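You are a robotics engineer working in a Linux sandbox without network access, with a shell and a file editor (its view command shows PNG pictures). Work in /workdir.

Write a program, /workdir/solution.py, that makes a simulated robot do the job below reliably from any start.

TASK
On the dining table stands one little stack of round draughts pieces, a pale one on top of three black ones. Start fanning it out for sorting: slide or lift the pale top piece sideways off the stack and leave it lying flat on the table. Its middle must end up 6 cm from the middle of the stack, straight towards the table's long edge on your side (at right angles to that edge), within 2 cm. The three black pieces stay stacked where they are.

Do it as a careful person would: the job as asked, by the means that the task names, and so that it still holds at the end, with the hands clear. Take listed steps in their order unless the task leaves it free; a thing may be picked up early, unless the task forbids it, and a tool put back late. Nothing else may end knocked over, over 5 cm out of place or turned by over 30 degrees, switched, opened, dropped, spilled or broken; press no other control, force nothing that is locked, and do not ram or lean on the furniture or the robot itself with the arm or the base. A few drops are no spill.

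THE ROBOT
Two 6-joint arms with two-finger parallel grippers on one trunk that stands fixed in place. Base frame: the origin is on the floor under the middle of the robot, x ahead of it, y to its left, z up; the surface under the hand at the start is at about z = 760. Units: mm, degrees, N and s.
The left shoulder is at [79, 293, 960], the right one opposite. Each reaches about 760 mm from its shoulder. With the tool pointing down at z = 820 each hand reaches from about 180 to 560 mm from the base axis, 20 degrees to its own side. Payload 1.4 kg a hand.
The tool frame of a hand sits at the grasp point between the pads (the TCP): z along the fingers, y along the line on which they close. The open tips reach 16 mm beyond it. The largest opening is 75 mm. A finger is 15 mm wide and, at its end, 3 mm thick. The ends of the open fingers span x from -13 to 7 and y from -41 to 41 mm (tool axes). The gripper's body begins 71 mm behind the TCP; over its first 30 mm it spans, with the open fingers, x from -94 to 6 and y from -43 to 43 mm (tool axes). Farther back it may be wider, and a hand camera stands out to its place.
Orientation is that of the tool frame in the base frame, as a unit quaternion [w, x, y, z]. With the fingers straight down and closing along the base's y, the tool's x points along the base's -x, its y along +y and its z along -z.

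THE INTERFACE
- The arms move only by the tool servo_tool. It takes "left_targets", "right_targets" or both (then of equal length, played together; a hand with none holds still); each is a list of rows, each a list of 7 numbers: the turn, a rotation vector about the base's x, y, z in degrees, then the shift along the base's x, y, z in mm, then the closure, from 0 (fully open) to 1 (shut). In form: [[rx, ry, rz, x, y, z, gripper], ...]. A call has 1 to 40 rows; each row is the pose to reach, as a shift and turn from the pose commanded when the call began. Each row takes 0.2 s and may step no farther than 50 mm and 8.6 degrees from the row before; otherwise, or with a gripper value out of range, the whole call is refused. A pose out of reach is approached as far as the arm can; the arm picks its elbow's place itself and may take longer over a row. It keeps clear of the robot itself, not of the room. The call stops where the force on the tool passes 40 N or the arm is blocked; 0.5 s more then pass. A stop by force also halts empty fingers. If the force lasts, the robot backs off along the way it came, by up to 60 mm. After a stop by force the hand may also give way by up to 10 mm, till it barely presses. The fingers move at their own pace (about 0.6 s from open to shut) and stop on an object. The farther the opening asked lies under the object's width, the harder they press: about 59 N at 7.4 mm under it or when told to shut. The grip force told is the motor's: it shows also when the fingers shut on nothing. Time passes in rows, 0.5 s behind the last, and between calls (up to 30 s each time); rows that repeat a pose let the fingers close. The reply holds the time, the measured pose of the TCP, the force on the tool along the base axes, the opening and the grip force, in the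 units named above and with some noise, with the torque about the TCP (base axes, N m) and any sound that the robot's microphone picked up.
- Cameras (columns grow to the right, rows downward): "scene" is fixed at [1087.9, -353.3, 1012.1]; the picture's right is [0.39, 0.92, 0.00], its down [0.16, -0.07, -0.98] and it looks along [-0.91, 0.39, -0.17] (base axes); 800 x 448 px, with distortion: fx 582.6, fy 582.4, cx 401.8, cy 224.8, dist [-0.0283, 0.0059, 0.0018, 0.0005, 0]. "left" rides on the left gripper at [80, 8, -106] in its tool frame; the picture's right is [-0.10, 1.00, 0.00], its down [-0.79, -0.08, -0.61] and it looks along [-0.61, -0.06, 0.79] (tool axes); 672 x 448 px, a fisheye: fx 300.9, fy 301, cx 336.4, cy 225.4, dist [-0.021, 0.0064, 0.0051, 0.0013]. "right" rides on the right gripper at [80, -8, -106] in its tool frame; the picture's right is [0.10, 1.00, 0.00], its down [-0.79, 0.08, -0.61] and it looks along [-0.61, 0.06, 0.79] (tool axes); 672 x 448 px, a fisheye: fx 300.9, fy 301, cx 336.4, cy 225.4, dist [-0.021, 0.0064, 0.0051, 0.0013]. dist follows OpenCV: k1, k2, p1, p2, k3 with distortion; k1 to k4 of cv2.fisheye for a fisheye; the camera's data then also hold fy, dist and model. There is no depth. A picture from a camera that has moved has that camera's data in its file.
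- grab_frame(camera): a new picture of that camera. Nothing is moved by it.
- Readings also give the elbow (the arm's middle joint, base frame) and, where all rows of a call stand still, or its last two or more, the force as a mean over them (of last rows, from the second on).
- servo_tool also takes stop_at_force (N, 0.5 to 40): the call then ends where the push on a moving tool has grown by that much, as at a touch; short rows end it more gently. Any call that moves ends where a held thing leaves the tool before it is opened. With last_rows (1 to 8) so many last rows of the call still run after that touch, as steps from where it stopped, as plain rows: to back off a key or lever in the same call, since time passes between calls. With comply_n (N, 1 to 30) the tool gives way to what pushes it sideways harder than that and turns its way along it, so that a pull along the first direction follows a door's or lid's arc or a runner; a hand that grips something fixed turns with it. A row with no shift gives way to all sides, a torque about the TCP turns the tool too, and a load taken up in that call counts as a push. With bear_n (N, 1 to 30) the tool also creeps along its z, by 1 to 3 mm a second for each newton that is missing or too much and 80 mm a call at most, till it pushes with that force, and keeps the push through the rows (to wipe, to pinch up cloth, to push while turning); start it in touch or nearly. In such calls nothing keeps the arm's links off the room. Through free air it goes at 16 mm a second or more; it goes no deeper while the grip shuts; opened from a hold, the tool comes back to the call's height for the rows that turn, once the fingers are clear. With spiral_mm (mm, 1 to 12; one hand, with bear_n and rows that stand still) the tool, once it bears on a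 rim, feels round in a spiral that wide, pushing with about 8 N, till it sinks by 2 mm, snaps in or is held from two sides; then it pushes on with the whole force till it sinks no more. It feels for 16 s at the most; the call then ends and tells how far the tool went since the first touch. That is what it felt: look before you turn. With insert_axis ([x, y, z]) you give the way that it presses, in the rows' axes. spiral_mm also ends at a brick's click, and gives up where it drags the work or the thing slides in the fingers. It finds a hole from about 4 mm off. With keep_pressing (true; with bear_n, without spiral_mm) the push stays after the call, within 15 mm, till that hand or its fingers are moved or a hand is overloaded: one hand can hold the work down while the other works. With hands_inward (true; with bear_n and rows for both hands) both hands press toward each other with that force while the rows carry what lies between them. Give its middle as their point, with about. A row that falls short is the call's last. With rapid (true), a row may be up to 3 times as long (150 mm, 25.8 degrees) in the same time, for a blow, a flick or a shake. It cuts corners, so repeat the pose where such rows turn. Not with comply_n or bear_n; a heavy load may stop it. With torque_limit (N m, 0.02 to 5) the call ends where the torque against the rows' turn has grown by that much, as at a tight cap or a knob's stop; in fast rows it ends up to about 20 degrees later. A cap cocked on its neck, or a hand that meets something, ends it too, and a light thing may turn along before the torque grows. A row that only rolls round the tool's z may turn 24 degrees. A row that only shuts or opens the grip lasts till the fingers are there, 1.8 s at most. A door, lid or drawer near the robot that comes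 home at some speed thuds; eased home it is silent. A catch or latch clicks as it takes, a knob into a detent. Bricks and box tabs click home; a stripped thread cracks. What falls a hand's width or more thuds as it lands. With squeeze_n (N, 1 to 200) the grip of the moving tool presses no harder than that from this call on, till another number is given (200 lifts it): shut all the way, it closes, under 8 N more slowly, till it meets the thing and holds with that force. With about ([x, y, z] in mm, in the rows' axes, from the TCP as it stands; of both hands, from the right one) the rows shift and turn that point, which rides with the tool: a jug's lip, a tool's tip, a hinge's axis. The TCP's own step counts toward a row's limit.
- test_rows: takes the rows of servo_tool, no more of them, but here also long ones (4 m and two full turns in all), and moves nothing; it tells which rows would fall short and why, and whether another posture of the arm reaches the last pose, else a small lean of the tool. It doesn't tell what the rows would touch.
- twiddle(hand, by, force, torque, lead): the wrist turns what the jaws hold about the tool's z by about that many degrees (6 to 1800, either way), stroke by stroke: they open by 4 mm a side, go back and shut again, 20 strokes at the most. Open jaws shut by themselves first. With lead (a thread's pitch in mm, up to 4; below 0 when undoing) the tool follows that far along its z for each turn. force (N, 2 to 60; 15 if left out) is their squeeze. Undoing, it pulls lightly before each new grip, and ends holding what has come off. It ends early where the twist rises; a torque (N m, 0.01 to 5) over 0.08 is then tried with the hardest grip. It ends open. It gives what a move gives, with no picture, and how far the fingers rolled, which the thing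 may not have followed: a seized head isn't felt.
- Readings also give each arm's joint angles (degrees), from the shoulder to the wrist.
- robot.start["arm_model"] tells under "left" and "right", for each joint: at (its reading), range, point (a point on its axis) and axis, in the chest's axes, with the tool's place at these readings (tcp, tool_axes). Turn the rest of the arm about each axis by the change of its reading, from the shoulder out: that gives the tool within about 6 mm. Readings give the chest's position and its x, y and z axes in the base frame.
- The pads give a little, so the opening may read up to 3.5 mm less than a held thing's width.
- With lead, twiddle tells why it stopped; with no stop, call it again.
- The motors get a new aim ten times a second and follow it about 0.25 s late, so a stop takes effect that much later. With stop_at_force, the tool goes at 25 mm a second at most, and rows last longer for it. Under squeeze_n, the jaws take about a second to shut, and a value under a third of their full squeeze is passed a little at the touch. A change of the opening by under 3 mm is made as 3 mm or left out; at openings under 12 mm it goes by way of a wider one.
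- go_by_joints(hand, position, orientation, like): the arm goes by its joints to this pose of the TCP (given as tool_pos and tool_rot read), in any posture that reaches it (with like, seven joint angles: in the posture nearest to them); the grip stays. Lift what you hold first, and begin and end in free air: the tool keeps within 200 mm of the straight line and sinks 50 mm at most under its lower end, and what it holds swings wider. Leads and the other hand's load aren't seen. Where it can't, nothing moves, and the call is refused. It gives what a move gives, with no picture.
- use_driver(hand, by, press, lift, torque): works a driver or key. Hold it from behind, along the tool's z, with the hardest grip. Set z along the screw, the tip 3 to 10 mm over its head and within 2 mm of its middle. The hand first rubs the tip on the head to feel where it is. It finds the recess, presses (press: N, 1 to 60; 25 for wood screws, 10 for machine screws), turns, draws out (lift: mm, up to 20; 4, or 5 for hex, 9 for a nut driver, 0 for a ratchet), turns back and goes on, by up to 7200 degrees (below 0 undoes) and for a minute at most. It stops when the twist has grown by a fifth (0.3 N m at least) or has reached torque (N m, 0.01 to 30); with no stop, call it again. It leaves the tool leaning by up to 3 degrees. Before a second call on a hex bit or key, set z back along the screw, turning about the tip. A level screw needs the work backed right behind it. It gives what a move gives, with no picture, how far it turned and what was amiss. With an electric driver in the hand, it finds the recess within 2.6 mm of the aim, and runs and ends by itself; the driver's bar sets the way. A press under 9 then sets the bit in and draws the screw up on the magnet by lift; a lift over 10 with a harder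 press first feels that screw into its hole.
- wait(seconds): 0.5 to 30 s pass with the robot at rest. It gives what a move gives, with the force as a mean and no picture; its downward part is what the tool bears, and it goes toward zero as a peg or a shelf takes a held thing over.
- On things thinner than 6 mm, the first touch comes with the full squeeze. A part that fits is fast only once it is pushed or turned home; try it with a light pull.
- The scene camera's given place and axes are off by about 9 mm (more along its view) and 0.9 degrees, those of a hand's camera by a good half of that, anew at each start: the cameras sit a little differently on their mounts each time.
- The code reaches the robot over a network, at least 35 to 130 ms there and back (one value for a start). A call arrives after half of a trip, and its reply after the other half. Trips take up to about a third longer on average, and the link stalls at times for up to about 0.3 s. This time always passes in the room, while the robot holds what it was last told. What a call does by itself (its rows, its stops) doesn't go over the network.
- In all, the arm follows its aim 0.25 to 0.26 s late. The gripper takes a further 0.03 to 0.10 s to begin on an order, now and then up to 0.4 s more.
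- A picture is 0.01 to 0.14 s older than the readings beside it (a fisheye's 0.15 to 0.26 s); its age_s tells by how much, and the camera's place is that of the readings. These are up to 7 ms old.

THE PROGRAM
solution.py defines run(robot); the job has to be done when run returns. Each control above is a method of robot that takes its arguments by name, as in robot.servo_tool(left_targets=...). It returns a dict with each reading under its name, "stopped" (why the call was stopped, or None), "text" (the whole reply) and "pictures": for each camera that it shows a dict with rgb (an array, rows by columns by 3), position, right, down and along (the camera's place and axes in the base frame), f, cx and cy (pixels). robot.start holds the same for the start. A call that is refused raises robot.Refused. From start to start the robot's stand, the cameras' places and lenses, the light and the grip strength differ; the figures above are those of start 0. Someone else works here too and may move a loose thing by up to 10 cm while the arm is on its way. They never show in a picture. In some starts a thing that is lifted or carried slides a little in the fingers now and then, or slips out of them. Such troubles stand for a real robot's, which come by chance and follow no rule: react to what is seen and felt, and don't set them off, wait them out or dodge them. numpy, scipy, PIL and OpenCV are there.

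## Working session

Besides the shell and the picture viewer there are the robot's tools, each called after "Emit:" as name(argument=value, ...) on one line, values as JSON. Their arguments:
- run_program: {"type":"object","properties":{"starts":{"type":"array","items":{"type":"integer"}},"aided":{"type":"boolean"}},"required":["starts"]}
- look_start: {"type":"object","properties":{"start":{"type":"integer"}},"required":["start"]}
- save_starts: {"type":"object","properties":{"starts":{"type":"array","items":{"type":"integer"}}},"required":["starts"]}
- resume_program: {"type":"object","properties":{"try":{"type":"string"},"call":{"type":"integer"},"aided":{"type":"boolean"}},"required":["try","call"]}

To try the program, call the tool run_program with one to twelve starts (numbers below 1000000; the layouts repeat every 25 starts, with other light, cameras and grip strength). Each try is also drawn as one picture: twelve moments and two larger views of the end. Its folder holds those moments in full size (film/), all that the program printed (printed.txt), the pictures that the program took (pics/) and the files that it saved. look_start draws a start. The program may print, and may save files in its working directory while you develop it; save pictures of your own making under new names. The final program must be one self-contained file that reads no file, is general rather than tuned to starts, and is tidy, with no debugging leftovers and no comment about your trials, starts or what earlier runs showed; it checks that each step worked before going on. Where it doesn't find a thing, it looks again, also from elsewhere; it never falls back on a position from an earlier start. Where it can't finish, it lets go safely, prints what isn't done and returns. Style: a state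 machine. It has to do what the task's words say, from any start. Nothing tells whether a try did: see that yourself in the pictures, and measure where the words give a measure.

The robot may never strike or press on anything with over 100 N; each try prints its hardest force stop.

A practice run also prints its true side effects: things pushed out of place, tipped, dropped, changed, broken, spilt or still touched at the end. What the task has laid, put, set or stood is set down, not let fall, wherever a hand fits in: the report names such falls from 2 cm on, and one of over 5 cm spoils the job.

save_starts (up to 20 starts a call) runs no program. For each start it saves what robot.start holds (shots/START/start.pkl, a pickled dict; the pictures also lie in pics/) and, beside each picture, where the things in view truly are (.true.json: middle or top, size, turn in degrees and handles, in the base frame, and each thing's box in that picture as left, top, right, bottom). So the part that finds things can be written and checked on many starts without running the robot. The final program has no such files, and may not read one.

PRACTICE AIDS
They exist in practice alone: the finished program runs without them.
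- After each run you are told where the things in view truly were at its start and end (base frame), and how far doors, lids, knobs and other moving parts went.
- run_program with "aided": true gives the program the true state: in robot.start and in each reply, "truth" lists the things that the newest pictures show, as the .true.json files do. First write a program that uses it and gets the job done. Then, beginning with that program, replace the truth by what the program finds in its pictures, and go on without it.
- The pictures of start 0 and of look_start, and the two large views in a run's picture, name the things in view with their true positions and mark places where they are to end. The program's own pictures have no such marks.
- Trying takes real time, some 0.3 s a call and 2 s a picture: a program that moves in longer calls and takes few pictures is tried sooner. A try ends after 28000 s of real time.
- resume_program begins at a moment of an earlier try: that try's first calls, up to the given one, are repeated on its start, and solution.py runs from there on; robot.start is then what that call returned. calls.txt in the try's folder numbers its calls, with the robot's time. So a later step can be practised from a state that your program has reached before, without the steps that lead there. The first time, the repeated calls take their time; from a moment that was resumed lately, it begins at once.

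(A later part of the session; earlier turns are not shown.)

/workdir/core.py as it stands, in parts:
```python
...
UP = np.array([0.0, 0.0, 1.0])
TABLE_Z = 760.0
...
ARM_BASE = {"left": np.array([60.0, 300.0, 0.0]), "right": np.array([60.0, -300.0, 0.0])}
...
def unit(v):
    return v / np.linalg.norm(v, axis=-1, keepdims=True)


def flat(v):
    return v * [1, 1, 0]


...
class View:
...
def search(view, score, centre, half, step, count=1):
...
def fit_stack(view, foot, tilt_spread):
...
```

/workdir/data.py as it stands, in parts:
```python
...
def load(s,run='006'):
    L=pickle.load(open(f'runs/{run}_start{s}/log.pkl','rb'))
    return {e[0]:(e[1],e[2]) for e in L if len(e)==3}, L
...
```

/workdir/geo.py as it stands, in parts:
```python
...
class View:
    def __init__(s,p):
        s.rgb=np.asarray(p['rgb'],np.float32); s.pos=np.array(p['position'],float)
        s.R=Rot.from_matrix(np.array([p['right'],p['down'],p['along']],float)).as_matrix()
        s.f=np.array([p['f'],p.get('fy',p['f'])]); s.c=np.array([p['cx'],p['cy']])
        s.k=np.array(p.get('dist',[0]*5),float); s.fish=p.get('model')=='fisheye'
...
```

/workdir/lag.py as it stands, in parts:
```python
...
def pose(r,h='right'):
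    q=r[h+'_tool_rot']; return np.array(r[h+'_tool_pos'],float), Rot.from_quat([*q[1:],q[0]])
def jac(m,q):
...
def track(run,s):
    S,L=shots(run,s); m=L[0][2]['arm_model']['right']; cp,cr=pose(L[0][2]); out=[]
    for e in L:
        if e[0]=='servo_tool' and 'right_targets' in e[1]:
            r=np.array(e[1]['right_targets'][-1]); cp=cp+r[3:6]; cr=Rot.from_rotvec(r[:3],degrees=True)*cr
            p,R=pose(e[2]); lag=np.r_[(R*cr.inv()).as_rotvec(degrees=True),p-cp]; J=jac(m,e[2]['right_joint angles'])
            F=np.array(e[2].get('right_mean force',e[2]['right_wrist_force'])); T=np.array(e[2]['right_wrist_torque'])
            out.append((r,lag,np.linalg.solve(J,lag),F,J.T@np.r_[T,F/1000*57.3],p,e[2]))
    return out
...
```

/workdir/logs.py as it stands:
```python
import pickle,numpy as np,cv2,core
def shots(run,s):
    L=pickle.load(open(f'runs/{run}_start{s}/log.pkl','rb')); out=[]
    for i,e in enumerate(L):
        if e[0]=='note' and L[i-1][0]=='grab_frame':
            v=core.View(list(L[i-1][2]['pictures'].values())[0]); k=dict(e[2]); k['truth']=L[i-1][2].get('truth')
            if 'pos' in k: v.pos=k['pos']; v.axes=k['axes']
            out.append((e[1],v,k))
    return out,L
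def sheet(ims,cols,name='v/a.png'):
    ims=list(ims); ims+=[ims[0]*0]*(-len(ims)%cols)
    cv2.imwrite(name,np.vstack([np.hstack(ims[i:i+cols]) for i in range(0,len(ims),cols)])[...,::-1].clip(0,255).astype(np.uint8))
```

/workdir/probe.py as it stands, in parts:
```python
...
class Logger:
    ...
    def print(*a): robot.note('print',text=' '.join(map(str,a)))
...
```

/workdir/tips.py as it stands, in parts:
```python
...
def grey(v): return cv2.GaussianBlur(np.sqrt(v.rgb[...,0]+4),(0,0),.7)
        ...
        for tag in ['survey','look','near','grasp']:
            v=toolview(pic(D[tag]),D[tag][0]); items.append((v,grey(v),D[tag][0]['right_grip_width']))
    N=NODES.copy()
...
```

View /workdir/v/a.png

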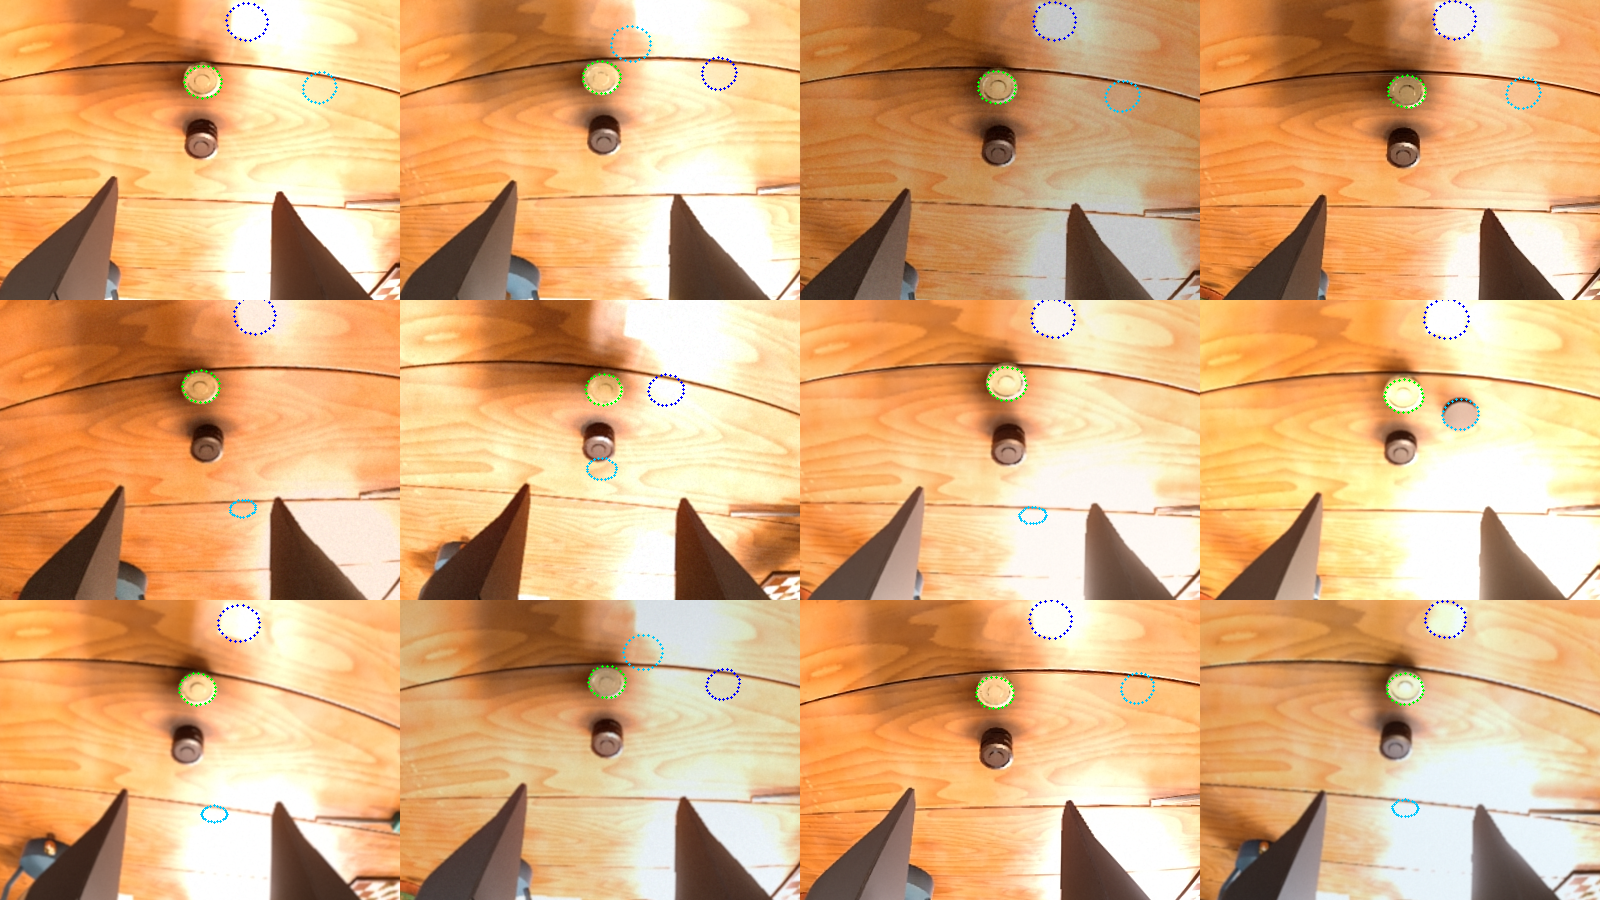

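```bash
cd /workdir && cat > ev5.py <<'E'
from logs import *
from core import *
import json
np.set_printoptions(precision=1,suppress=True,linewidth=200)
def m(v,f,tip,spread):
    c,a,q=fit_stack(v,f,spread); t=Rotation.align_vectors([UP],[a])[0]; return t.apply(tip-c)+30*UP,np.array(q)*10,np.degrees(t.magnitude()),c
tq=[];fq=[]
for s in range(0,14):
    S,L=shots('008' if s>1 else '007',s); D={t:(v,k) for t,v,k in S}; v,k=D['closed']; foot=k['foot']
    u=unit(flat(foot-ARM_BASE['right'])); B=np.array([u,np.cross(UP,u),UP])
    sc,f=search(v,stack_score,foot,8,1)[0]; e,q,t,c=m(v,f,k['tip'],.002); e2,q2,t2,c=m(v,foot,k['tip'],.03)
    print(s,'read',B@(k['tip']-foot),'%.2f'%sc,B@e,q,'|',B@e2,q2,'%.1f'%t2,k['width'])
    for t,v,k in S:
        if t in('look','near','hover','grasp'):
            P=search(v,stack_score,k['foot'],130,2.5,3)
            for i,(sc,f) in enumerate(P):
                e,q,tl,c=m(v,f,k['tip'],.002 if t=='look' else .05); (fq if i else tq).append([sc*10,*q,c[2]-790])
tq=np.array(tq);fq=np.array(fq)
print('true min',tq.min(0),'max',tq.max(0),'sum',tq[:,1:5].sum(1).min()); print('false max',fq.max(0),'sum',fq[:,1:5].sum(1).max()); print(fq[np.argsort(-fq[:,0])[:6]])
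E
python ev5.py; cat > ev6.py <<'E'
from logs import *
from core import *
import json,data,time
def candidates(views):
    found=[]
    for i,view in enumerate(views):
        for score,foot in search(view,stack_score,np.array([430.,0,TABLE_Z]),340,4,3):
            if score>.25 and 250<np.linalg.norm(flat(foot-ARM_BASE['right']))<700: found.append((score,foot,i))
    rank=[(max([0])+sum(max([s for s,f,j in found if j==i and np.linalg.norm(f-foot)<60],default=0) for i in range(len(views)))+score/100,foot) for score,foot,_ in found]
    out=[]
    for r,foot in sorted(rank,key=lambda x:-x[0]):
        if all(np.linalg.norm(foot-o[1])>70 for o in out): out.append((r,foot))
    return out
for s in range(40):
    d=pickle.load(open(f'shots/{s}/start.pkl','rb')); P=list(d['pictures'].values())
    for c in ['scene','left','right']:
        for t in json.load(open(f'shots/{s}/pics/000_{c}.true.json'))['things']:
            if t['name']=='pale draughts piece' and t['centre'][2]>785: st=np.array(t['centre'])
    if s<12: P.append(data.pic(data.load(s)[0]['survey']))
    t0=time.time(); C=candidates([View(p) for p in P])
    print(s,' '.join('%.2f(%d)'%(r,np.linalg.norm(flat(f-st))) for r,f in C[:3]),end=' | ' if s%3<2 else '\n')
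print(time.time()-t0)
E
python ev6.py
```

```text
0 read [-6.3  2.2 34.3] 0.91 [-2.3  0.3 34.5] [9.3 2.3 1.3 4.4] | [-3.7  0.3 35.8] [9.3 3.6 1.3 3.8] 4.5 29.2
1 read [-6.9  0.1 33.3] 0.92 [-4.3  0.2 31.5] [ 9.7  9.5  6.7 10. ] | [-4.3  0.3 31.6] [ 9.7  9.5  6.7 10. ] 0.4 30.9
2 read [-4.8 -0.6 31.9] 0.87 [-5.5 -0.5 32.9] [ 9.7  7.7  6.3 10. ] | [-5.4 -0.5 32.9] [ 9.7  9.1  6.  10. ] 1.3 30.8
3 read [-4.1  0.7 29.9] 0.80 [-2.9  0.6 29.2] [9.7 5.9 5.7 6.9] | [-3.2  0.6 29.3] [9.7 5.5 6.  6.6] 1.3 30.5
4 read [-6.4 -0.4 28.9] 0.79 [-7.2 -0.2 29.7] [ 9.   7.3  4.7 10. ] | [-7.3 -0.2 29.8] [ 9.   7.3  4.7 10. ] 0.9 31.0
5 read [-6.   0.4 29.6] 0.80 [-5.9  0.2 29.5] [10.   8.2  7.   9.4] | [-5.9  0.1 29.5] [10.   8.6  7.   8.4] 0.7 30.7
6 read [-6.1 -0.  27.1] 0.66 [-7.3 -0.1 27.4] [10.   4.1  1.  10. ] | [-7.9 -0.1 27.8] [10.   5.   1.3 10. ] 0.7 30.4
7 read [-4.7 -0.9 29.6] 0.75 [-3.8 -0.2 29. ] [9.  8.6 4.7 5.6] | [-3.9 -0.2 29.1] [9.  8.6 4.7 5.6] 2.3 30.8
8 read [-4.5 -1.5 28.6] 0.72 [-4.7 -0.8 29.1] [9.  7.3 4.  8.4] | [-4.6 -0.8 29.1] [9.  7.3 4.  8.1] 3.0 30.9
9 read [-6.7  0.  24. ] 0.40 [-7.5 -0.  23.9] [ 9.3  7.7  4.7 10. ] | [-7.6 -0.  24. ] [ 9.3  8.2  4.  10. ] 0.3 31.3
10 read [-7.1  0.7 28.4] 0.64 [-6.8  0.4 28.1] [ 9.   8.6  5.7 10. ] | [-6.8  0.4 28.1] [ 9.   8.6  5.7 10. ] 1.0 31.0
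11 read [-5.   0.5 31. ] 0.76 [-5.3  0.2 31.3] [ 9.7  8.6  5.7 10. ] | [-5.2  0.2 31.2] [ 9.7  8.6  5.3 10. ] 0.6 30.7
12 read [-3.   0.6 25.3] 0.75 [-2.9  0.7 24.1] [9.3 5.  4.3 5.9] | [-3.8  0.7 24.5] [9.3 5.  3.3 5.6] 1.8 30.8
13 read [-5.3  0.9 33.3] 0.76 [-5.7  0.6 31.4] [8.6 7.7 0.3 7.8] | [-5.7  0.6 31.5] [8.6 7.7 0.3 7.8] 1.9 31.0
true min [  5.    8.3   3.2   1.    0.  -14.8] max [10.2 10.  10.   8.3 10.  15.4] sum 18.88205329153605
false max [  2.9   3.4   3.6   4.3   3.1 105.3] sum 8.371995820271682
[[ 2.9  2.1  1.8  1.   0.9 22.9]
 [ 2.3  2.1  0.   1.7  0.  13.4]
 [ 2.2  0.   0.   4.   0.   0.2]
 [ 2.2  2.8  0.9  1.3  0.  70.3]
 [ 2.   2.4  0.   1.   2.5 25. ]
 [ 2.   1.   0.   2.   0.3 10.1]]
0 2.34(13) 0.45(397) 0.36(154) | 1 2.77(21) 0.29(401) | 2 2.09(7) 0.28(247) 0.25(286)
3 1.98(22) 0.44(389) 0.36(343) | 4 2.47(19) 0.33(339) 0.27(283) | 5 2.66(6) 0.36(413)
6 1.10(43) 0.36(241) | 7 2.21(14) 0.43(461) | 8 1.66(30) 0.66(356) 0.27(360)
9 1.95(11) 0.38(342) 0.36(289) | 10 2.14(31) 0.34(285) 0.28(404) | 11 2.43(22) 0.28(239)
12 1.16(14) 0.35(412) | 13 1.54(7) 0.37(383) 0.33(381) | 14 1.08(14)
15 0.86(13) | 16 1.32(20) 0.52(271) 0.27(425) | 17 1.54(23) 0.40(220) 0.40(341)
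18 2.21(23) 0.32(292) | 19 0.82(10) 0.61(471) 0.27(318) | 20 1.23(23) 0.42(374) 0.41(303)
21 1.21(22) 0.39(344) 0.32(371) | 22 0.66(10) 0.37(385) 0.34(458) | 23 1.82(23) 0.31(256) 0.26(242)
24 0.86(31) | 25 0.84(42) 0.66(309) 0.27(317) | 26 1.71(39) 0.35(319) 0.26(460)
27 0.91(29) 0.27(417) | 28 1.15(24) | 29 1.92(29) 0.41(538) 0.34(350)
30 0.46(9) 0.31(148) 0.29(326) | 31 0.68(14) | 32 1.17(2) 0.45(344) 0.38(370)
33 1.45(17) | 34 0.99(14) 0.47(387) 0.27(313) | 35 1.11(2) 0.32(293)
36 1.49(20) 0.39(282) | 37 0.72(400) 0.65(23) 0.56(302) | 38 1.48(12) 0.40(347) 0.26(377)
39 0.83(10) 0.52(457) 0.31(359) | 0.29183316230773926
```

```bash
cd /workdir && cp core.py core_v1.py && cat > core.py <<'E'
"""Lift the pale draughts piece off its stack and lay it 6 cm nearer the table's long edge.

The right hand does the work, guided by its own camera. Lengths are in mm, angles in degrees.
A "foot" is the middle of the underside of a piece or of the stack.
"""
from collections import Counter

import cv2
import numpy as np
from scipy import ndimage
from scipy.spatial.transform import Rotation

# The task
UP = np.array([0.0, 0.0, 1.0])
TABLE_Z = 760.0
RADIUS, THICK = 16.0, 9.0
DARK_HEIGHT = 3 * THICK
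DISTANCE = 60.0
GOAL_TOLERANCE = 12.0

# The robot
ARM_BASE = {"left": np.array([60.0, 300.0, 0.0]), "right": np.array([60.0, -300.0, 0.0])}
REACH = 670.0
OPENING = 75.0
TIP = np.array([6.0, 0.0, 16.0])  # between the fingertips' corners on the camera's side, in tool axes
FINGER_OUTLINE = np.array([[4, 4.3, -4], [1, 2.6, 16], [1, 0, 16], [-10, 0, 16], [-24, 0, 0]])
PARKING_SPOT = np.array([280.0, 380.0, 975.0])
SURVEY_SPOTS = np.array([[330.0, -70, 945], [380, -200, 945], [270, 30, 945], [370, -20, 975]])

# The grip
SQUEEZE = 15.0
READY_WIDTH = 50.0
GRIP_HEIGHT = 3.0  # of the fingertips over the pale piece's underside
CLEARANCE = 8.0  # of the carried piece over the dark ones


def unit(v):
    return v / np.linalg.norm(v, axis=-1, keepdims=True)


def flat(v):
    return v * [1, 1, 0]


def span(v):
    """Horizontal length of a vector."""
    return np.linalg.norm(flat(v), axis=-1)


def square_grid(half, step):
    return np.stack(np.meshgrid(*[np.arange(-half, half + 0.01, step)] * 2), -1).reshape(-1, 2)


# ---------------------------------------------------------------- pictures

def sample(image, uv):
    """The image's values at any array of pixel places."""
    points = uv.reshape(-1, 2).astype(np.float32)
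    padded = np.concatenate([points, np.zeros((-len(points) % 1024, 2), np.float32)])
    values = cv2.remap(image, padded.reshape(-1, 1024, 2), None, cv2.INTER_LINEAR,
                       borderMode=cv2.BORDER_REPLICATE)
    channels = image.shape[2:]
    return values.reshape((-1,) + channels)[:len(points)].reshape(uv.shape[:-1] + channels)


class View:
    """A picture with its camera."""

    def __init__(self, picture):
        self.rgb = cv2.GaussianBlur(np.asarray(picture["rgb"], np.float32), (0, 0), 0.7)
        self.grey = self.rgb[..., :2].mean(2)
        self.log_rgb, self.log_grey = np.log(self.rgb + 25), np.log(self.grey + 25)
        self.pos = np.array(picture["position"], float)
        self.axes = Rotation.from_matrix([picture["right"], picture["down"], picture["along"]]).as_matrix()
        self.f = np.array([picture["f"], picture.get("fy", picture["f"])])
        self.c = np.array([picture["cx"], picture["cy"]])
        self.k = np.array(picture.get("dist", [0] * 5), float)
        self.fisheye = picture.get("model") == "fisheye"

    def shift(self, turn, source, target):
        """Change the frame: turn about source, then put source at target."""
        self.pos = target + turn.apply(self.pos - source)
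        self.axes = turn.apply(self.axes)

    def project(self, points):
        x, y, z = np.moveaxis((points - self.pos) @ self.axes.T, -1, 0)
        k = self.k
        if self.fisheye:
            r = np.hypot(x, y) + 1e-9
            t = np.arctan2(r, z)
            gain = t * np.polyval([*k[3::-1], 1], t * t) / r
            return np.stack([x * gain, y * gain], -1) * self.f + self.c
        x, y = x / np.maximum(z, 1e-3), y / np.maximum(z, 1e-3)
        r2 = np.minimum(x * x + y * y, 4)
        gain = np.polyval([k[4], k[1], k[0], 1], r2)
        return np.stack([x * gain + 2 * k[2] * x * y + k[3] * (r2 + 2 * x * x),
                         y * gain + 2 * k[3] * x * y + k[2] * (r2 + 2 * y * y)], -1) * self.f + self.c

    def rays(self, uv):
        """Directions of a fisheye's pixels."""
        xy = (uv - self.c) / self.f
        t = d = np.linalg.norm(xy, axis=-1, keepdims=True) + 1e-9
        for _ in range(8):
            t = d / np.polyval([*self.k[3::-1], 1], t * t)
        return np.concatenate([xy * np.sin(t) / d, np.cos(t)], -1) @ self.axes

    def shows(self, points):
        uv = self.project(points)
        height, width = self.grey.shape
        inside = ((uv > 2) & (uv < [width - 3, height - 3])).all(-1)
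        return inside & (unit(points - self.pos) @ self.axes[2] > 0.5)

    def around(self, image, feet, front, side, z):
        """The image's values at offsets from each foot: toward the camera, sideways and up."""
        toward = unit(flat(self.pos - feet) + [1e-6, 0, 0])[:, None]
        front, side, z = (a.reshape(-1, 1) for a in np.broadcast_arrays(front, side, z))
        return sample(image, self.project(feet[:, None] + front * toward + side * np.cross(UP, toward) + z * UP))


# ---------------------------------------------------------------- the table's edge

def edge_votes(view):
    """For each heading, the longest border across it that has the bright table beyond and the robot before it."""
    x, y = np.meshgrid(np.arange(170.0, 900, 4), np.arange(-700.0, 700, 4), indexing="ij")
    points = np.stack([x, y, np.full_like(x, TABLE_Z)], -1)
    uv, seen = view.project(points), view.shows(points)
    if view.fisheye:  # leave out the hand's own fingers
        seen &= uv[..., 1] < 170 + 0.75 * np.maximum(abs(uv[..., 0] - view.c[0]) - 110, 0)
    plan = cv2.medianBlur(sample(view.log_rgb[..., 1].copy(), uv), 5)
    gx, gy = (ndimage.gaussian_filter(plan, 1.2, order=order) for order in ((1, 0), (0, 1)))
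    step = np.hypot(gx, gy)
    keep = ndimage.binary_erosion(seen, iterations=3) & (step > 0.04)
    x, y, gx, gy, step = (a[keep] for a in (x, y, gx, gy, step))
    votes = np.zeros(360)
    for heading in range(360):
        c, s = np.cos(np.radians(heading)), np.sin(np.radians(heading))
        away = x * c + y * s
        on = (gx * c + gy * s > 0.97 * step) & (away > 0) & (away < 400)
        counts = np.bincount((away[on] / 2).astype(int), np.minimum(step[on] / 0.1, 1), 200)
        votes[heading] = 8 * ndimage.gaussian_filter1d(counts.astype(float), 1.5).max()
    return votes


def edge_direction(views):
    """The direction straight toward the table's near edge, or None unless several views agree on it."""
    votes = np.array([edge_votes(view) for view in views])
    weights = np.array([1.0 if view.fisheye else 2.0 for view in views])
    total = ndimage.maximum_filter1d(np.minimum(votes, 450), 11, axis=1, mode="wrap").sum(0)
    window = (total.argmax() + np.arange(-10, 13)) % 360
    lengths = votes[:, window].max(1)
    rival = np.roll(total, -total.argmax())[25:-25].max()
    if (lengths > 170).sum() < 2 or total.max() < 1.15 * rival:
        return None
    headings = np.radians(window[votes[:, window].argmax(1)])
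    weights *= lengths * (lengths > 170)
    return -unit(np.array([weights @ np.cos(headings), weights @ np.sin(headings), 0]))


# ---------------------------------------------------------------- finding the pieces

def stack_score(view, feet):
    """How much each place looks like three dark pieces under a pale one."""
    def at(front, side, z):
        return view.around(view.log_grey, feet, front, side, z)

    angle = np.radians([-52, -25, 0, 25, 52])[:, None]
    front, side = RADIUS * np.cos(angle), RADIUS * np.sin(angle)
    dark = at(front, side, [5, 12, 18, 24]).reshape(-1, 5, 4)
    pale = at(front, side, 32)
    top = at([8, 0, 0, 0, -8], [0, -9, 0, 9, 0], 36)
    beside = at(0, [[-20], [20]], [17, 24]).reshape(-1, 2, 2).mean(2)
    level = dark.mean((1, 2)) + dark.std((1, 2))
    step = pale - dark[:, :, 3]
    parts = np.c_[np.minimum(step.mean(1) - step.std(1), pale.mean(1) - level),
                  top.mean(1) - top.std(1) - level,
                  beside - np.maximum(dark[:, [0, 4], 2:].mean(2), level[:, None])]
    score = (parts.min(1) + np.minimum(parts, 1.2).mean(1)) / 2
    return np.where(view.shows(feet + 20 * UP), score, -1)


def dark_score(view, feet):
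    """How much each place looks like three dark pieces with nothing on top."""
    def at(front, side, z):
        return view.around(view.log_grey, feet, front, side, z)

    def top_ring(radius):
        angle = np.radians(np.arange(90, 271, 18))
        return at(radius * np.cos(angle), radius * np.sin(angle), DARK_HEIGHT - 1)

    behind = top_ring(17.7) - np.minimum(top_ring(14.5), top_ring(12))
    beside = at(0, [[-18], [18]], [12, 17, 22]) - at(0, [[-14], [14]], [12, 17, 22])
    angle = np.radians([-45, -20, 0, 20, 45])[:, None]
    body = at(RADIUS * np.cos(angle), RADIUS * np.sin(angle), [5, 13, 21]).mean(1)
    return np.minimum(np.tanh(np.c_[behind, beside] / 0.5).mean(1), at(0, [-22, 22], 22).mean(1) - body)


def piece_score(view, feet):
    """How much each place looks like a pale piece lying flat."""
    angle = np.radians(np.arange(0, 360, 18))

    def ring(radius, z):
        return view.around(view.log_rgb, feet, radius * np.cos(angle), radius * np.sin(angle), z)

    def unlike(a, b):
        return np.tanh(np.linalg.norm(a - b, axis=-1) / 0.25).mean(1)

    outline = np.where(np.cos(angle) > 0.2, 0, THICK - 1)
    face, rim, close, wide = ring(9.5, THICK), ring(14.2, THICK), ring(18, outline), ring(22, outline)
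    colour = face.mean(1, keepdims=True)
    red, green, blue = colour[:, 0].T
    darker = np.median(wide[..., 1], 1) - green - 0.1
    off_colour = np.maximum([darker, 2 * (red - green - 0.25), blue - green + 0.08], 0).sum(0)
    score = unlike(rim, close) - 0.6 * unlike(close, wide) - 0.5 * unlike(face, colour) - 2 * off_colour
    return np.where(view.shows(feet), score, -1)


def search(view, score, centre, half, step, count=1):
    """The best distinct places on the level square about centre, as (score, foot)."""
    feet = centre + np.pad(square_grid(half, step), ((0, 0), (0, 1)))
    values, found = score(view, feet), []
    for _ in range(count):
        best = feet[values.argmax()]
        found.append((values.max(), best))
        values[np.linalg.norm(np.cross(feet - best, unit(best - view.pos)), axis=1) < 35] = -1
    return found


def stack_candidates(views):
    """Places where the stack may stand, those that most views support first."""
    middle = np.array([430.0, 0, TABLE_Z])
    peaks = [[(score, foot) for score, foot in search(view, stack_score, middle, 340, 4, 3)
              if score > 0.25 and 250 < span(foot - ARM_BASE["right"]) < REACH + 30] for view in views]

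    def support(peak):
        near = [[score for score, foot in others if span(foot - peak[1]) < 60] for others in peaks]
        return sum(max(scores, default=0) for scores in near) + peak[0] / 100

    places = []
    for _, foot in sorted(sum(peaks, []), key=support, reverse=True):
        if all(span(foot - place) > 70 for place in places):
            places.append(foot)
    return places


def find_piece(first, second, centre, half):
    """The pale piece's foot at centre's height, or None. Two views must agree, which rules out reflections."""
    best, found = 0.3, None
    for view, other in ((first, second), (second, first)):
        for _, rough in search(view, piece_score, centre, half, 2, 3):
            score, foot = search(view, piece_score, rough, 2, 0.5)[0]
            other_score, other_foot = search(other, piece_score, foot, 5, 0.5)[0]
            if min(score, other_score) > best:
                best, found = min(score, other_score), (foot + other_foot) / 2
    return found


# ---------------------------------------------------------------- measuring closely

BORDER, SIDE, GROOVE, RELIEF = range(4)


def stack_contour(view, state):
    """Pixels, normals and kinds of the stack's lines. state: a point 30 mm up its axis, and the axis's slopes."""
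    axis = unit(np.r_[state[3:], 1])
    toward = view.pos - state[:3]
    toward -= axis * (toward @ axis)
    limb = np.arccos(min(RADIUS / np.linalg.norm(toward), 0.95))
    toward = unit(toward)

    def arc(half, count):
        return np.radians(np.linspace(-half, half, count))

    def pixels(angle, radius, z):
        return view.project(state[:3] + np.outer(radius * np.cos(angle), toward)
                            + np.outer(radius * np.sin(angle), np.cross(axis, toward)) + np.outer(z - 30, axis))

    heights = np.array([3, 4.5, 6, 11.5, 13, 14.5, 16, 20.5, 22, 23.5, 25])
    lines = [(arc(66, 29), RADIUS, 27.5, BORDER),
             (-limb, RADIUS, heights, SIDE), (limb, RADIUS, heights, SIDE),
             (arc(58, 15), RADIUS, 8.45, GROOVE), (arc(58, 15), RADIUS, 17.45, GROOVE),
             (np.pi + arc(62, 21), 12.8, 36.0, RELIEF), (arc(62, 11), 6.4, 35.7, RELIEF)]
    angle, radius, z, kind = np.concatenate([np.broadcast_arrays(*line) for line in lines], 1)
    upright, radial = kind == SIDE, (kind == SIDE) | (kind == RELIEF)
    points = pixels(angle, radius, z)
    normals = unit(pixels(angle + 0.01 * ~upright, radius, z + 0.1 * upright) - points)[:, ::-1] * [-1, 1]
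    normals *= np.sign(((pixels(angle, radius + radial, z + ~radial) - points) * normals).sum(1))[:, None]
    return points, normals, kind.astype(int)


def find_lines(view, points, normals, kind, reach):
    """How far along its normal each line shows in the picture (pixels), and how clearly (0 to 1)."""
    steps = np.arange(-reach - 2, reach + 2.01, 0.25)
    across, along = points[:, None] + normals[:, None] * steps[:, None], normals[:, None, ::-1] * [1, -1]
    profile = sum(sample(view.grey, across + k * along) for k in (-1, 0, 1)) / 3
    before, after = profile[:, :-16], profile[:, 16:]
    rise = profile[:, 11:-5] - profile[:, 5:-11]
    dip = np.minimum(before, after) / 2 + (before + after) / 4 - profile[:, 8:-8]
    response = np.where(kind[:, None] < GROOVE, rise, dip)
    peak = response.argmax(1)
    inner = np.clip(peak, 1, response.shape[1] - 2)
    a, b, c = (response[np.arange(len(kind)), inner + k] for k in (-1, 0, 1))
    offset = steps[8 + inner] + 0.25 * np.clip((a - c) / (2 * (a - 2 * b + c) - 1e-9), -1, 1)
    return offset, np.clip(b / np.array([40, 40, 8, 20])[kind], 0, 1) * (peak == inner)


def fit_stack(view, foot, slope_spread):
    """Fit the stack's lines to a close picture. Gives its foot and axis, or None where they don't match."""
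    state = np.r_[foot + 30 * UP, 0, 0]
    for turn, reach in enumerate([7, 5, 4, 4, 3, 2, 1.5]):
        points, normals, kind = stack_contour(view, state)
        misfit, clear = find_lines(view, points, normals, kind, reach)
        rough = turn < 2
        slopes = np.array([((stack_contour(view, state + nudge)[0] - points) * normals).sum(1) * 1e3
                           for nudge in np.eye(5) * 1e-3]).T
        stiffness = np.r_[[1e-3] * 3, [(0.3 / (0.002 if rough else slope_spread)) ** 2] * 2]
        change = np.zeros(5)
        for scale in np.geomspace(reach, 0.5, 8):
            weight = clear ** 2 * ((kind < GROOVE) | (not rough)) / (1 + ((misfit - slopes @ change) / scale) ** 2)
            change = np.linalg.solve((slopes.T * weight) @ slopes + np.diag(stiffness),
                                     (slopes.T * weight) @ misfit - stiffness * state * [0, 0, 0, 1, 1])
        state = state + change
    matched = (abs(misfit - slopes @ change) < 0.8) & (clear > 0.25)
    shares = np.bincount(kind, matched) / np.bincount(kind)
    if shares[BORDER] < 0.6 or shares.sum() < 1.4:
        return None
    axis = unit(np.r_[state[3:], 1])
    # Bright surroundings eat into the dark outline, so that the stack looks a little farther than it is.
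    return view.pos + 0.977 * (state[:3] - view.pos) - 30 * axis, axis


def find_fingertips(view, width):
    """The point between the fingertips, from a view given in tool axes; None if they aren't clear."""
    red, ends = view.rgb[..., 0].copy(), []
    for side in (-1, 1):
        nodes = view.project((FINGER_OUTLINE + [0, width / 2, 0]) * [1, side, 1])
        points, normals = [], []
        for a, b, count in zip(nodes, nodes[1:], (10, 4, 5, 8)):
            points += [a + (b - a) * (i + 0.5) / count for i in range(count)]
            normals += [unit(b - a)[::-1] * [-side, side]] * count

        def contrast(shifts, gap):
            places, step = points + shifts[:, None], gap * np.array(normals)
            return sample(red, places + step) - sample(red, places - step)

        shifts = square_grid(26, 1)
        score = np.tanh(contrast(shifts, 1.5) / 30).mean(1)
        if score.max() < 0.55:
            return None
        shifts = shifts[score.argmax()] + square_grid(1.5, 0.1)
        ends.append(nodes[1:3].mean(0) + shifts[contrast(shifts, 0.75).mean(1).argmax()])
    rays = view.rays(np.array(ends))
    rays /= np.hypot(rays[:, 0], rays[:, 2])[:, None]
    return view.pos + rays.mean(0) * (width + 4.5) / (rays[1, 1] - rays[0, 1])


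# ---------------------------------------------------------------- an arm

class Arm:
    """Moves the point between the fingertips and keeps track of where the motors aim.

    The readings are off by some mm and degrees. The hand's pictures are therefore given relative to the
    fingertips as the camera sees them, and turned by `level`, which stands the stack upright.
    """

    def __init__(self, robot, side):
        self.robot, self.side = robot, side
        self.level = Rotation.identity()
        self.seen_tips = []
        self.closure = 0.0
        self.read(robot.start)
        self.aim_pos, self.aim_rot = self.pos, self.rot

    def read(self, reply):
        w, *xyz = reply[self.side + "_tool_rot"]
        self.rot = Rotation.from_quat([*xyz, w])
        self.pos = np.array(reply[self.side + "_tool_pos"], float)
        self.tip = self.pos + self.rot.apply(TIP)
        self.width = reply[self.side + "_grip_width"]
        self.stopped = reply.get("stopped")

    @property
    def aim(self):
        return self.aim_pos + self.aim_rot.apply(TIP)

    @property
    def holds_piece(self):
        return abs(self.width - 2 * RADIUS + 1) < 5

    def outward(self, point):
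        return unit(flat(point - ARM_BASE[self.side]))

    def local_axes(self, point):
        """Rows: outward from the arm's base, to the left, up."""
        return np.array([self.outward(point), np.cross(UP, self.outward(point)), UP])

    def lean_for(self, point):
        """How far the fingers must lean outward to reach the table at this point."""
        return np.clip(25 + (span(point - ARM_BASE[self.side]) - 550) / 6, 25, 45)

    def attitude(self, point, lean):
        """Fingers down, leaning outward and closing level."""
        x, y, _ = self.outward(point)
        return self.level.inv() * Rotation.from_euler("ZY", [np.degrees(np.arctan2(y, x)), 180 - lean], degrees=True)

    def move(self, tip, rot=None, step=15.0, **options):
        """Aim the fingertips at a point, along a straight line in rows of the given length."""
        rot = self.aim_rot if rot is None else rot
        pos = tip - rot.apply(TIP)
        whole = np.r_[(rot * self.aim_rot.inv()).as_rotvec(degrees=True), pos - self.aim_pos]
        count = max(np.linalg.norm(whole[:3]) / 6, np.linalg.norm(whole[3:]) / step)
        count = int(np.clip(np.ceil(count), 1, 38))
        rows = [[*(whole * min(i / count, 1)).tolist(), self.closure] for i in range(1, count + 3)]
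        self.read(self.robot.servo_tool(**{self.side + "_targets": rows}, **options))
        self.aim_pos, self.aim_rot = (self.pos, self.rot) if self.stopped else (pos, rot)

    def is_at(self, tip, tolerance):
        return (abs(self.local_axes(tip) @ (tip - self.tip)) < tolerance).all()

    def nudge(self, tip, rot=None, step=5.0):
        """Move the aim on by what is still missing, since the soft joints stop short of it."""
        lead, missing = self.aim - self.tip, tip - self.tip
        if abs(missing[2]) > 1.5 and lead[2] * np.sign(missing[2]) < 2:
            lead[2] = 2 * np.sign(missing[2])
        self.move(tip + np.clip(lead, -18, 18), rot, step)

    def settle(self, tip, rot, tolerance, tries):
        for _ in range(tries):
            if self.is_at(tip, tolerance):
                break
            self.nudge(tip, rot)

    def relax(self):
        """Aim where the hand is, so that no joint slips on when the fingers move."""
        self.move(self.tip + UP, self.rot, step=30)

    def set_width(self, width):
        self.closure = 1 - width / OPENING
        for _ in range(3):
            before = self.width
            self.move(self.aim, squeeze_n=SQUEEZE)
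            if abs(self.width - width) < 3 or abs(self.width - before) < 1:
                break

    def look(self):
        view = View(self.robot.grab_frame(camera=self.side)["pictures"][self.side])
        view.shift(self.rot.inv(), self.pos, np.zeros(3))
        tips = find_fingertips(view, self.width) if self.width > OPENING - 2 else None
        if tips is not None:
            self.seen_tips.append(tips)
        view.shift(self.level * self.rot, np.median(self.seen_tips or [TIP], axis=0), self.tip)
        return view


# ---------------------------------------------------------------- the job

class Unfinished(Exception):
    pass


class Job:
    """A state machine: each state is a method that returns the next one, or None when the job is done."""

    MOST_VISITS = 10

    def __init__(self, robot):
        self.robot = robot
        self.arm = Arm(robot, "right")
        self.visits = Counter()
        self.views = [View(picture) for picture in robot.start["pictures"].values()]
        self.toward_edge = None
        self.candidates = []
        self.stack = None  # the dark pieces' foot
        self.piece = None  # the pale piece's foot
        self.offset = None  # from the fingertips to the foot of the piece that they hold
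        self.centred = True  # whether the pale piece lies squarely on the stack

    def run(self):
        state = self.make_room
        try:
            while state:
                self.visits[state.__name__] += 1
                if self.visits[state.__name__] > self.MOST_VISITS:
                    raise Unfinished(f"the step '{state.__name__}' kept failing")
                state = state()
        except (Unfinished, self.robot.Refused) as reason:
            print(f"Not done: the pale piece isn't confirmed at its place beside an intact stack ({reason}).")
            self.let_go()

    # -- helpers

    @property
    def goal(self):
        return self.stack + DISTANCE * self.toward_edge

    def working_attitude(self, point):
        return self.arm.attitude(point, self.arm.lean_for(point))

    def hover(self, point, back, height, step=15.0):
        self.arm.move(point - back * self.arm.outward(point) + height * UP, self.working_attitude(point), step)

    def grip_point(self):
        """Where the fingertips belong: their slanting ends cover the pale piece's rim and clear the dark one's."""
        back = 2.5 / np.tan(np.radians(self.arm.lean_for(self.piece)))
        return self.piece - back * self.arm.outward(self.piece) + GRIP_HEIGHT * UP

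    def scene_view(self):
        return View(self.robot.grab_frame(camera="scene")["pictures"]["scene"])

    def measure_stack(self, half, slope_spread):
        """Find the whole stack within half of where it is thought to be, and level the hand by it."""
        view, foot = self.arm.look(), self.stack
        if half:
            foot = search(view, stack_score, foot, half, max(1, half / 45))[0][1]
        fit = fit_stack(view, foot, slope_spread)
        if fit is None or abs(fit[0][2] - TABLE_Z) > 50 or fit[1][2] < 0.96:
            return False
        foot, axis = fit
        turn = Rotation.from_rotvec(np.cross(axis, UP))
        self.arm.level = turn * self.arm.level
        self.stack = self.arm.tip + turn.apply(foot - self.arm.tip)
        self.piece, self.centred = self.stack + DARK_HEIGHT * UP, True
        return True

    def rise(self, height):
        """Go straight up until the fingertips are this high over the table."""
        table = TABLE_Z if self.stack is None else self.stack[2]
        if self.arm.tip[2] < table + height:
            self.arm.move(flat(self.arm.tip) + (table + height + 8) * UP, step=8)

    def touch_down(self, tip):
        """Sink gently toward a point until something bears the hand. Gives how far above the point that was."""
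        arm, rot = self.arm, self.working_attitude(tip)
        arm.move(tip + 4 * UP, rot, step=5)
        for _ in range(10):
            if arm.stopped:
                break
            before = arm.tip[2]
            arm.move(flat(arm.aim + 0.5 * (tip - arm.tip)) + (arm.aim[2] - 4) * UP, rot, step=2)
            if before - arm.tip[2] < 0.8 and arm.tip[2] - arm.aim[2] > 13:
                break
        return arm.tip[2] - tip[2]

    def let_go(self):
        """Put down what may be held, open the hand and take it clear."""
        try:
            if self.arm.closure == 1 and self.arm.holds_piece:
                self.touch_down(flat(self.arm.tip) + (self.stack[2] + GRIP_HEIGHT) * UP)
                self.arm.relax()
                self.arm.set_width(READY_WIDTH)
            self.rise(140)
        except self.robot.Refused as reason:
            print(f"The hand couldn't be taken clear: {reason}")

    # -- states

    def make_room(self):
        """Take the idle arm out of the working arm's way."""
        idle = Arm(self.robot, "left")
        for _ in range(2):
            idle.move(PARKING_SPOT, idle.attitude(PARKING_SPOT, 0), step=25)
            if idle.is_at(PARKING_SPOT, 40):
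                return self.survey
        raise Unfinished("the left arm can't make room")

    def survey(self):
        """Look over the table, each time from another spot, for its edge and for the stack."""
        spot = SURVEY_SPOTS[(self.visits["survey"] - 1) % len(SURVEY_SPOTS)]
        self.rise(100)
        self.arm.move(spot, self.arm.attitude(spot, 0), step=25)
        fresh = [self.arm.look(), self.scene_view()]
        self.views += fresh
        if self.toward_edge is None:
            self.toward_edge = edge_direction(self.views)
        self.candidates = stack_candidates(self.views if self.visits["survey"] == 1 else fresh)[:2]
        return self.survey if self.toward_edge is None else self.choose

    def choose(self):
        """Take up the likeliest place that hasn't been looked at closely."""
        if not self.candidates:
            return self.survey
        self.stack = self.candidates.pop(0)
        return self.approach

    def approach(self):
        """Come down over the stack in stages and measure it anew at each."""
        self.rise(60)
        self.arm.set_width(OPENING)
        for back, height, half, slope_spread in ((70, 150, 120, 0.001), (25, 85, 45, 0.08), (5, 48, 20, 0.015)):
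            expected = self.stack
            self.hover(self.stack, back, height)
            if self.arm.stopped or not self.measure_stack(half, slope_spread):
                self.rise(100)
                return self.choose if half > 100 else self.approach
            if span(self.stack - ARM_BASE["right"]) > REACH:
                raise Unfinished("the stack is out of reach")
            if span(self.stack - expected) > 60:
                return self.approach
        return self.align if self.arm.seen_tips else self.approach

    def align(self):
        """Bring the fingertips to either side of the pale piece, just above the dark ones."""
        arm = self.arm
        for _ in range(8):
            arm.settle(self.grip_point(), self.working_attitude(self.piece), [2.2, 1.2, 1.1], 14)
            arm.relax()
            if self.centred and not self.measure_stack(14, 0.006):
                return self.approach
            if arm.width > READY_WIDTH + 3 and arm.is_at(self.grip_point(), [6, 3, 6]):
                arm.set_width(READY_WIDTH)
                if self.centred and not self.measure_stack(8, 0.006):
                    return self.approach
            if arm.is_at(self.grip_point(), [2.8, 1.6, 1.6]):
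                return self.grip
        return self.approach if self.centred else self.check

    def grip(self):
        """Close lightly, then make sure that the fingers are on the pale piece alone."""
        arm = self.arm
        arm.set_width(0)
        felt = arm.tip[2] - self.grip_point()[2]
        measured = not self.centred or self.measure_stack(0, 0.002)
        seen = arm.tip[2] - self.grip_point()[2]
        if arm.holds_piece and measured and -2.5 < min(felt, seen) and seen < 3.5:
            self.offset = self.piece - arm.tip
            self.offset -= arm.local_axes(self.piece)[1] * (arm.local_axes(self.piece)[1] @ self.offset)
            return self.lift
        arm.set_width(READY_WIDTH)
        return self.align if arm.holds_piece or measured else self.check

    def lift(self):
        """Raise the piece just clear of the dark ones."""
        arm = self.arm
        lifted = arm.tip + CLEARANCE * UP
        arm.move(lifted + 5 * UP, step=4)
        for _ in range(5):
            if not arm.holds_piece or arm.stopped:
                return self.release
            if arm.tip[2] > lifted[2] - 2:
                return self.carry
            arm.nudge(lifted, step=3)
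        raise Unfinished("the piece didn't come off the stack")

    def carry(self):
        """Take the piece level across to above its place."""
        arm = self.arm
        target = self.goal - self.offset + (DARK_HEIGHT + CLEARANCE) * UP
        for _ in range(6):
            missing = flat(target - arm.tip)
            if span(missing) < 6:
                return self.set_down
            ahead = flat(arm.tip) + unit(missing) * min(span(missing), 22) + target[2] * UP
            arm.nudge(ahead, self.working_attitude(ahead), step=7)
            if not arm.holds_piece or arm.stopped:
                return self.release
        raise Unfinished("the hand didn't get to the goal")

    def set_down(self):
        """Lower the piece until the table bears it."""
        self.touch_down(self.goal - self.offset)
        return self.release

    def release(self):
        """Open the fingers where they are and draw them up."""
        if self.arm.holds_piece and self.arm.tip[2] + self.offset[2] > self.stack[2] + 5:
            self.touch_down(flat(self.arm.tip) + (self.stack[2] - self.offset[2]) * UP)
        self.arm.relax()
        self.arm.set_width(READY_WIDTH)
        if self.arm.width < READY_WIDTH - 5:
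            return self.release
        self.rise(55)
        self.arm.set_width(OPENING)
        return self.check

    def check(self):
        """With the hand clear, measure where the pale piece and the dark ones lie."""
        arm = self.arm
        self.rise(55)
        axes = arm.local_axes(self.goal)
        for shift in ([0, 0, 0], [-90, 0, 30], [-20, -110, 30], [-20, 110, 30], [50, 0, 30]):
            views = []
            for offset, lean in (([0, -15, 75], 20), ([-15, 20, 115], 15)):
                spot = self.goal + np.add(offset, shift) @ axes
                arm.move(spot, arm.attitude(spot, lean + arm.lean_for(spot) - 25))
                views.append(arm.look())
            self.piece = find_piece(*views, self.goal + flat(np.array(shift) @ axes), 130)
            on_stack = find_piece(*views, self.stack + DARK_HEIGHT * UP, 20)
            if self.piece is not None and span(self.piece - self.stack) > 2 * RADIUS - 4:
                return self.judge(views)
            if on_stack is not None:
                self.piece, self.centred = on_stack, False
                self.hover(self.piece, 5, 25)
                return self.align
        return self.survey

    def judge(self, views):
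        """Finish if all is as asked; otherwise go on to put the piece right."""
        score, dark = max((search(view, dark_score, self.stack, 20, 0.5)[0] for view in views), key=lambda s: s[0])
        miss = span(self.piece - self.goal)
        if miss > GOAL_TOLERANCE:
            return self.slide
        if score < 0.5 or span(dark - self.stack) > 10:
            raise Unfinished("the dark pieces don't look as they stood")
        print(f"Done: the pale piece lies flat, {span(self.piece - dark):.0f} mm from the stack "
              f"and {miss:.0f} mm from its goal.")
        return None

    def slide(self):
        raise Unfinished("the piece lies elsewhere")


def run(robot):
    Job(robot).run()
E
cat > wrap.py <<'E'


# ---- practice only
class Logger:
    def __init__(s,r): s.r=r; s.start=r.start; s.Refused=r.Refused; s.log=[('start',{},r.start)]
    def note(s,tag,**k): s.log.append(('note',tag,k))
    def __getattr__(s,n):
        def f(**k):
            o=getattr(s.r,n)(**k); s.log.append((n,k,o)); return o
        return f
def run(robot):
    import pickle,functools
    robot=Logger(robot); job=JOB(robot); cur=['']
    for n in 'make_room survey choose approach align grip lift carry set_down release check slide'.split():
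        def w(f,n=n):
            @functools.wraps(f)
            def g():
                cur[0]=n; robot.log.append(('state',n,dict(tip=job.arm.tip,stack=job.stack,piece=job.piece,offset=job.offset,edge=job.toward_edge))); return f()
            return g
        if hasattr(job,n): setattr(job,n,w(getattr(job,n)))
    look=job.arm.look
    def look2():
        v=look(); robot.note(cur[0],pos=v.pos,axes=v.axes,tip=job.arm.tip,foot=job.stack,width=job.arm.width); return v
    job.arm.look=look2
    try: job.run()
    finally: pickle.dump(robot.log,open('log.pkl','wb'))
JOB=Job
E
cat > ev7.py <<'E'
from logs import *
from core import *
import core_v1,time,data
np.set_printoptions(precision=1,suppress=True,linewidth=200)
N={}
for s in range(2,14):
    S,L=shots('008',s); line='%2d'%s; fr=[e for e in L if e[0]=='grab_frame']
    for i,(t,v,k) in enumerate(S):
        if t in('look','near','hover','closed') :
            sp=dict(look=.001,near=.08,hover=.015,closed=.002)[t]
            f=k['foot'] if t=='closed' else search(v,stack_score,k['foot'],60,1.5)[0][1]
            t0=time.time(); r=fit_stack(v,f,sp); dt=time.time()-t0
            if r is None: line+=' | None'; continue
            c,a,q=core_v1.fit_stack(v,f,max(sp,.002)); rel=lambda c,a:Rotation.from_rotvec(np.cross(a,UP)).apply(c-k['tip'])
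            line+=' | %s %s'%(rel(r[0],r[1])-rel(c-30*a,a),np.degrees(r[1]-a)[:2])
    D={t:(v,k) for t,v,k in S}; foot=D['c1'][1]['foot']
    p=find_piece(D['c1'][0],D['c2'][0],foot-[40,40,0],130); q=find_piece(D['c1'][0],D['c2'][0],foot+27*UP,20)
    print(line,'%.2f'%dt,None if p is None else p-foot,q)
for s in range(40):
    d=pickle.load(open(f'shots/{s}/start.pkl','rb')); P=list(d['pictures'].values()); n=edge_direction([View(p) for p in P])
    print(None if n is None else round(np.degrees(np.arctan2(-n[1],-n[0])),1),end=' ')
E
python ev7.py
```

```text
 2 | [ 0.2  0.2 -0.3] [0. 0.] | [-0. -0. -0.] [-0. -0.] | [ 0.   0.  -0.1] [-0.1 -0. ] | [-0.4 -0.2  0.4] [0.  0.8] 0.02 [-45.  -43.2   0. ] None
 3 | [-0.6 -0.5  0.7] [0. 0.] | [ 0.1 -0.2 -0.3] [-0.1 -0.3] | [ 0.   0.  -0.1] [-0. -0.] | [ 0.4  0.4 -0.4] [ 0.  -0.9] 0.02 [-45.  -41.8   0. ] None
 4 | None | [ 0.  -0.  -0.1] [-0.1 -0.1] | [ 0.1  0.1 -0.3] [-0.3 -0.1] | [-0.3 -0.2  0.3] [0.  0.5] 0.02 [-42.  -45.2   0. ] None
 5 | [-0.5 -0.8  0.9] [ 0.  -0.1] | [-0.   0.  -0.2] [-0.1 -0.1] | [ 0.  0. -0.] [-0. -0.] | [ 0.  0. -0.] [ 0.  -0.1] 0.02 [-44.8 -39.2   0. ] None
 6 | [ 4.5 -3.1  8.2] [4.  0.1] | [-0.  -0.  -0.2] [-0.1 -0.1] | [ 0.2  0.1 -0.2] [-0.1 -0.1] | [-0. -0.  0.] [-0.   0.1] 0.02 [-44. -45.   0.] None
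 7 | [ 0.6  0.4 -0.6] [ 0.1 -0. ] | [0. 0. 0.] [0. 0.] | [ 0.1  0.1 -0.2] [-0. -0.] | [-0.7 -0.5  0.6] [-1.6  0.8] 0.02 [-39.  -41.5   0. ] None
 8 | [ 0.8  8.7 -0.7] [0.  3.1] | [-0.   0.1 -0.2] [-0.2 -0.1] | [ 0.  0. -0.] [-0. -0.] | None 0.02 [-41.2 -45.2   0. ] None
 9 | [ 0.4  0.5 -0.7] [-0.   0.1] | [-0.  -0.  -0.2] [-0.1 -0.1] | [ 0.  0. -0.] [-0.1 -0. ] | [ 0.  0. -0.] [-0.  0.] 0.02 [-44.  -39.8   0. ] None
10 | [ 0.   0.2 -0.2] [-0.  0.] | [-0. -0.  0.] [-0.  0.] | [ 0.  0. -0.] [-0. -0.] | [ 0.2  0.1 -0.1] [ 0.1 -0.5] 0.02 [-43.  -46.8   0. ] None
11 | [ 8.1 -3.9  9.5] [5.9 0. ] | [ 0.   0.  -0.2] [-0.1 -0.1] | [ 0.2  0.2 -0.3] [-0.3 -0.1] | [ 0.2  0.3 -0.2] [-0.  -0.2] 0.02 [-46.5 -45.5   0. ] None
12 | [ 0.4  0.2 -0.4] [ 0. -0.] | [-0.  -0.  -0.1] [-0.1 -0.1] | [ 0.   0.  -0.1] [-0.  0.] | [ 0.2  0.8 -0.2] [ 0.1 -1.6] 0.02 [-43.8 -39.5   0. ] None
13 | [-0.1  0.2 -0.1] [-0.1  0.1] | [ 0.  -0.1 -0.1] [ 0.  -0.1] | [ 0.1  0.1 -0.1] [-0.1 -0.1] | [ 0.5  0.4 -0.4] [ 1. -1.] 0.02 [-43.5 -42.8   0. ] None
44.2 45.8 44.3 45.8 46.7 42.6 44.9 45.1 45.0 42.8 45.2 45.1 43.6 44.9 44.1 42.9 44.6 43.9 43.6 44.4 44.9 44.2 42.0 45.9 44.3 45.0 43.8 43.4 46.3 46.9 44.4 44.8 45.3 44.2 42.4 44.6 45.4 43.6 45.0 44.7 
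```

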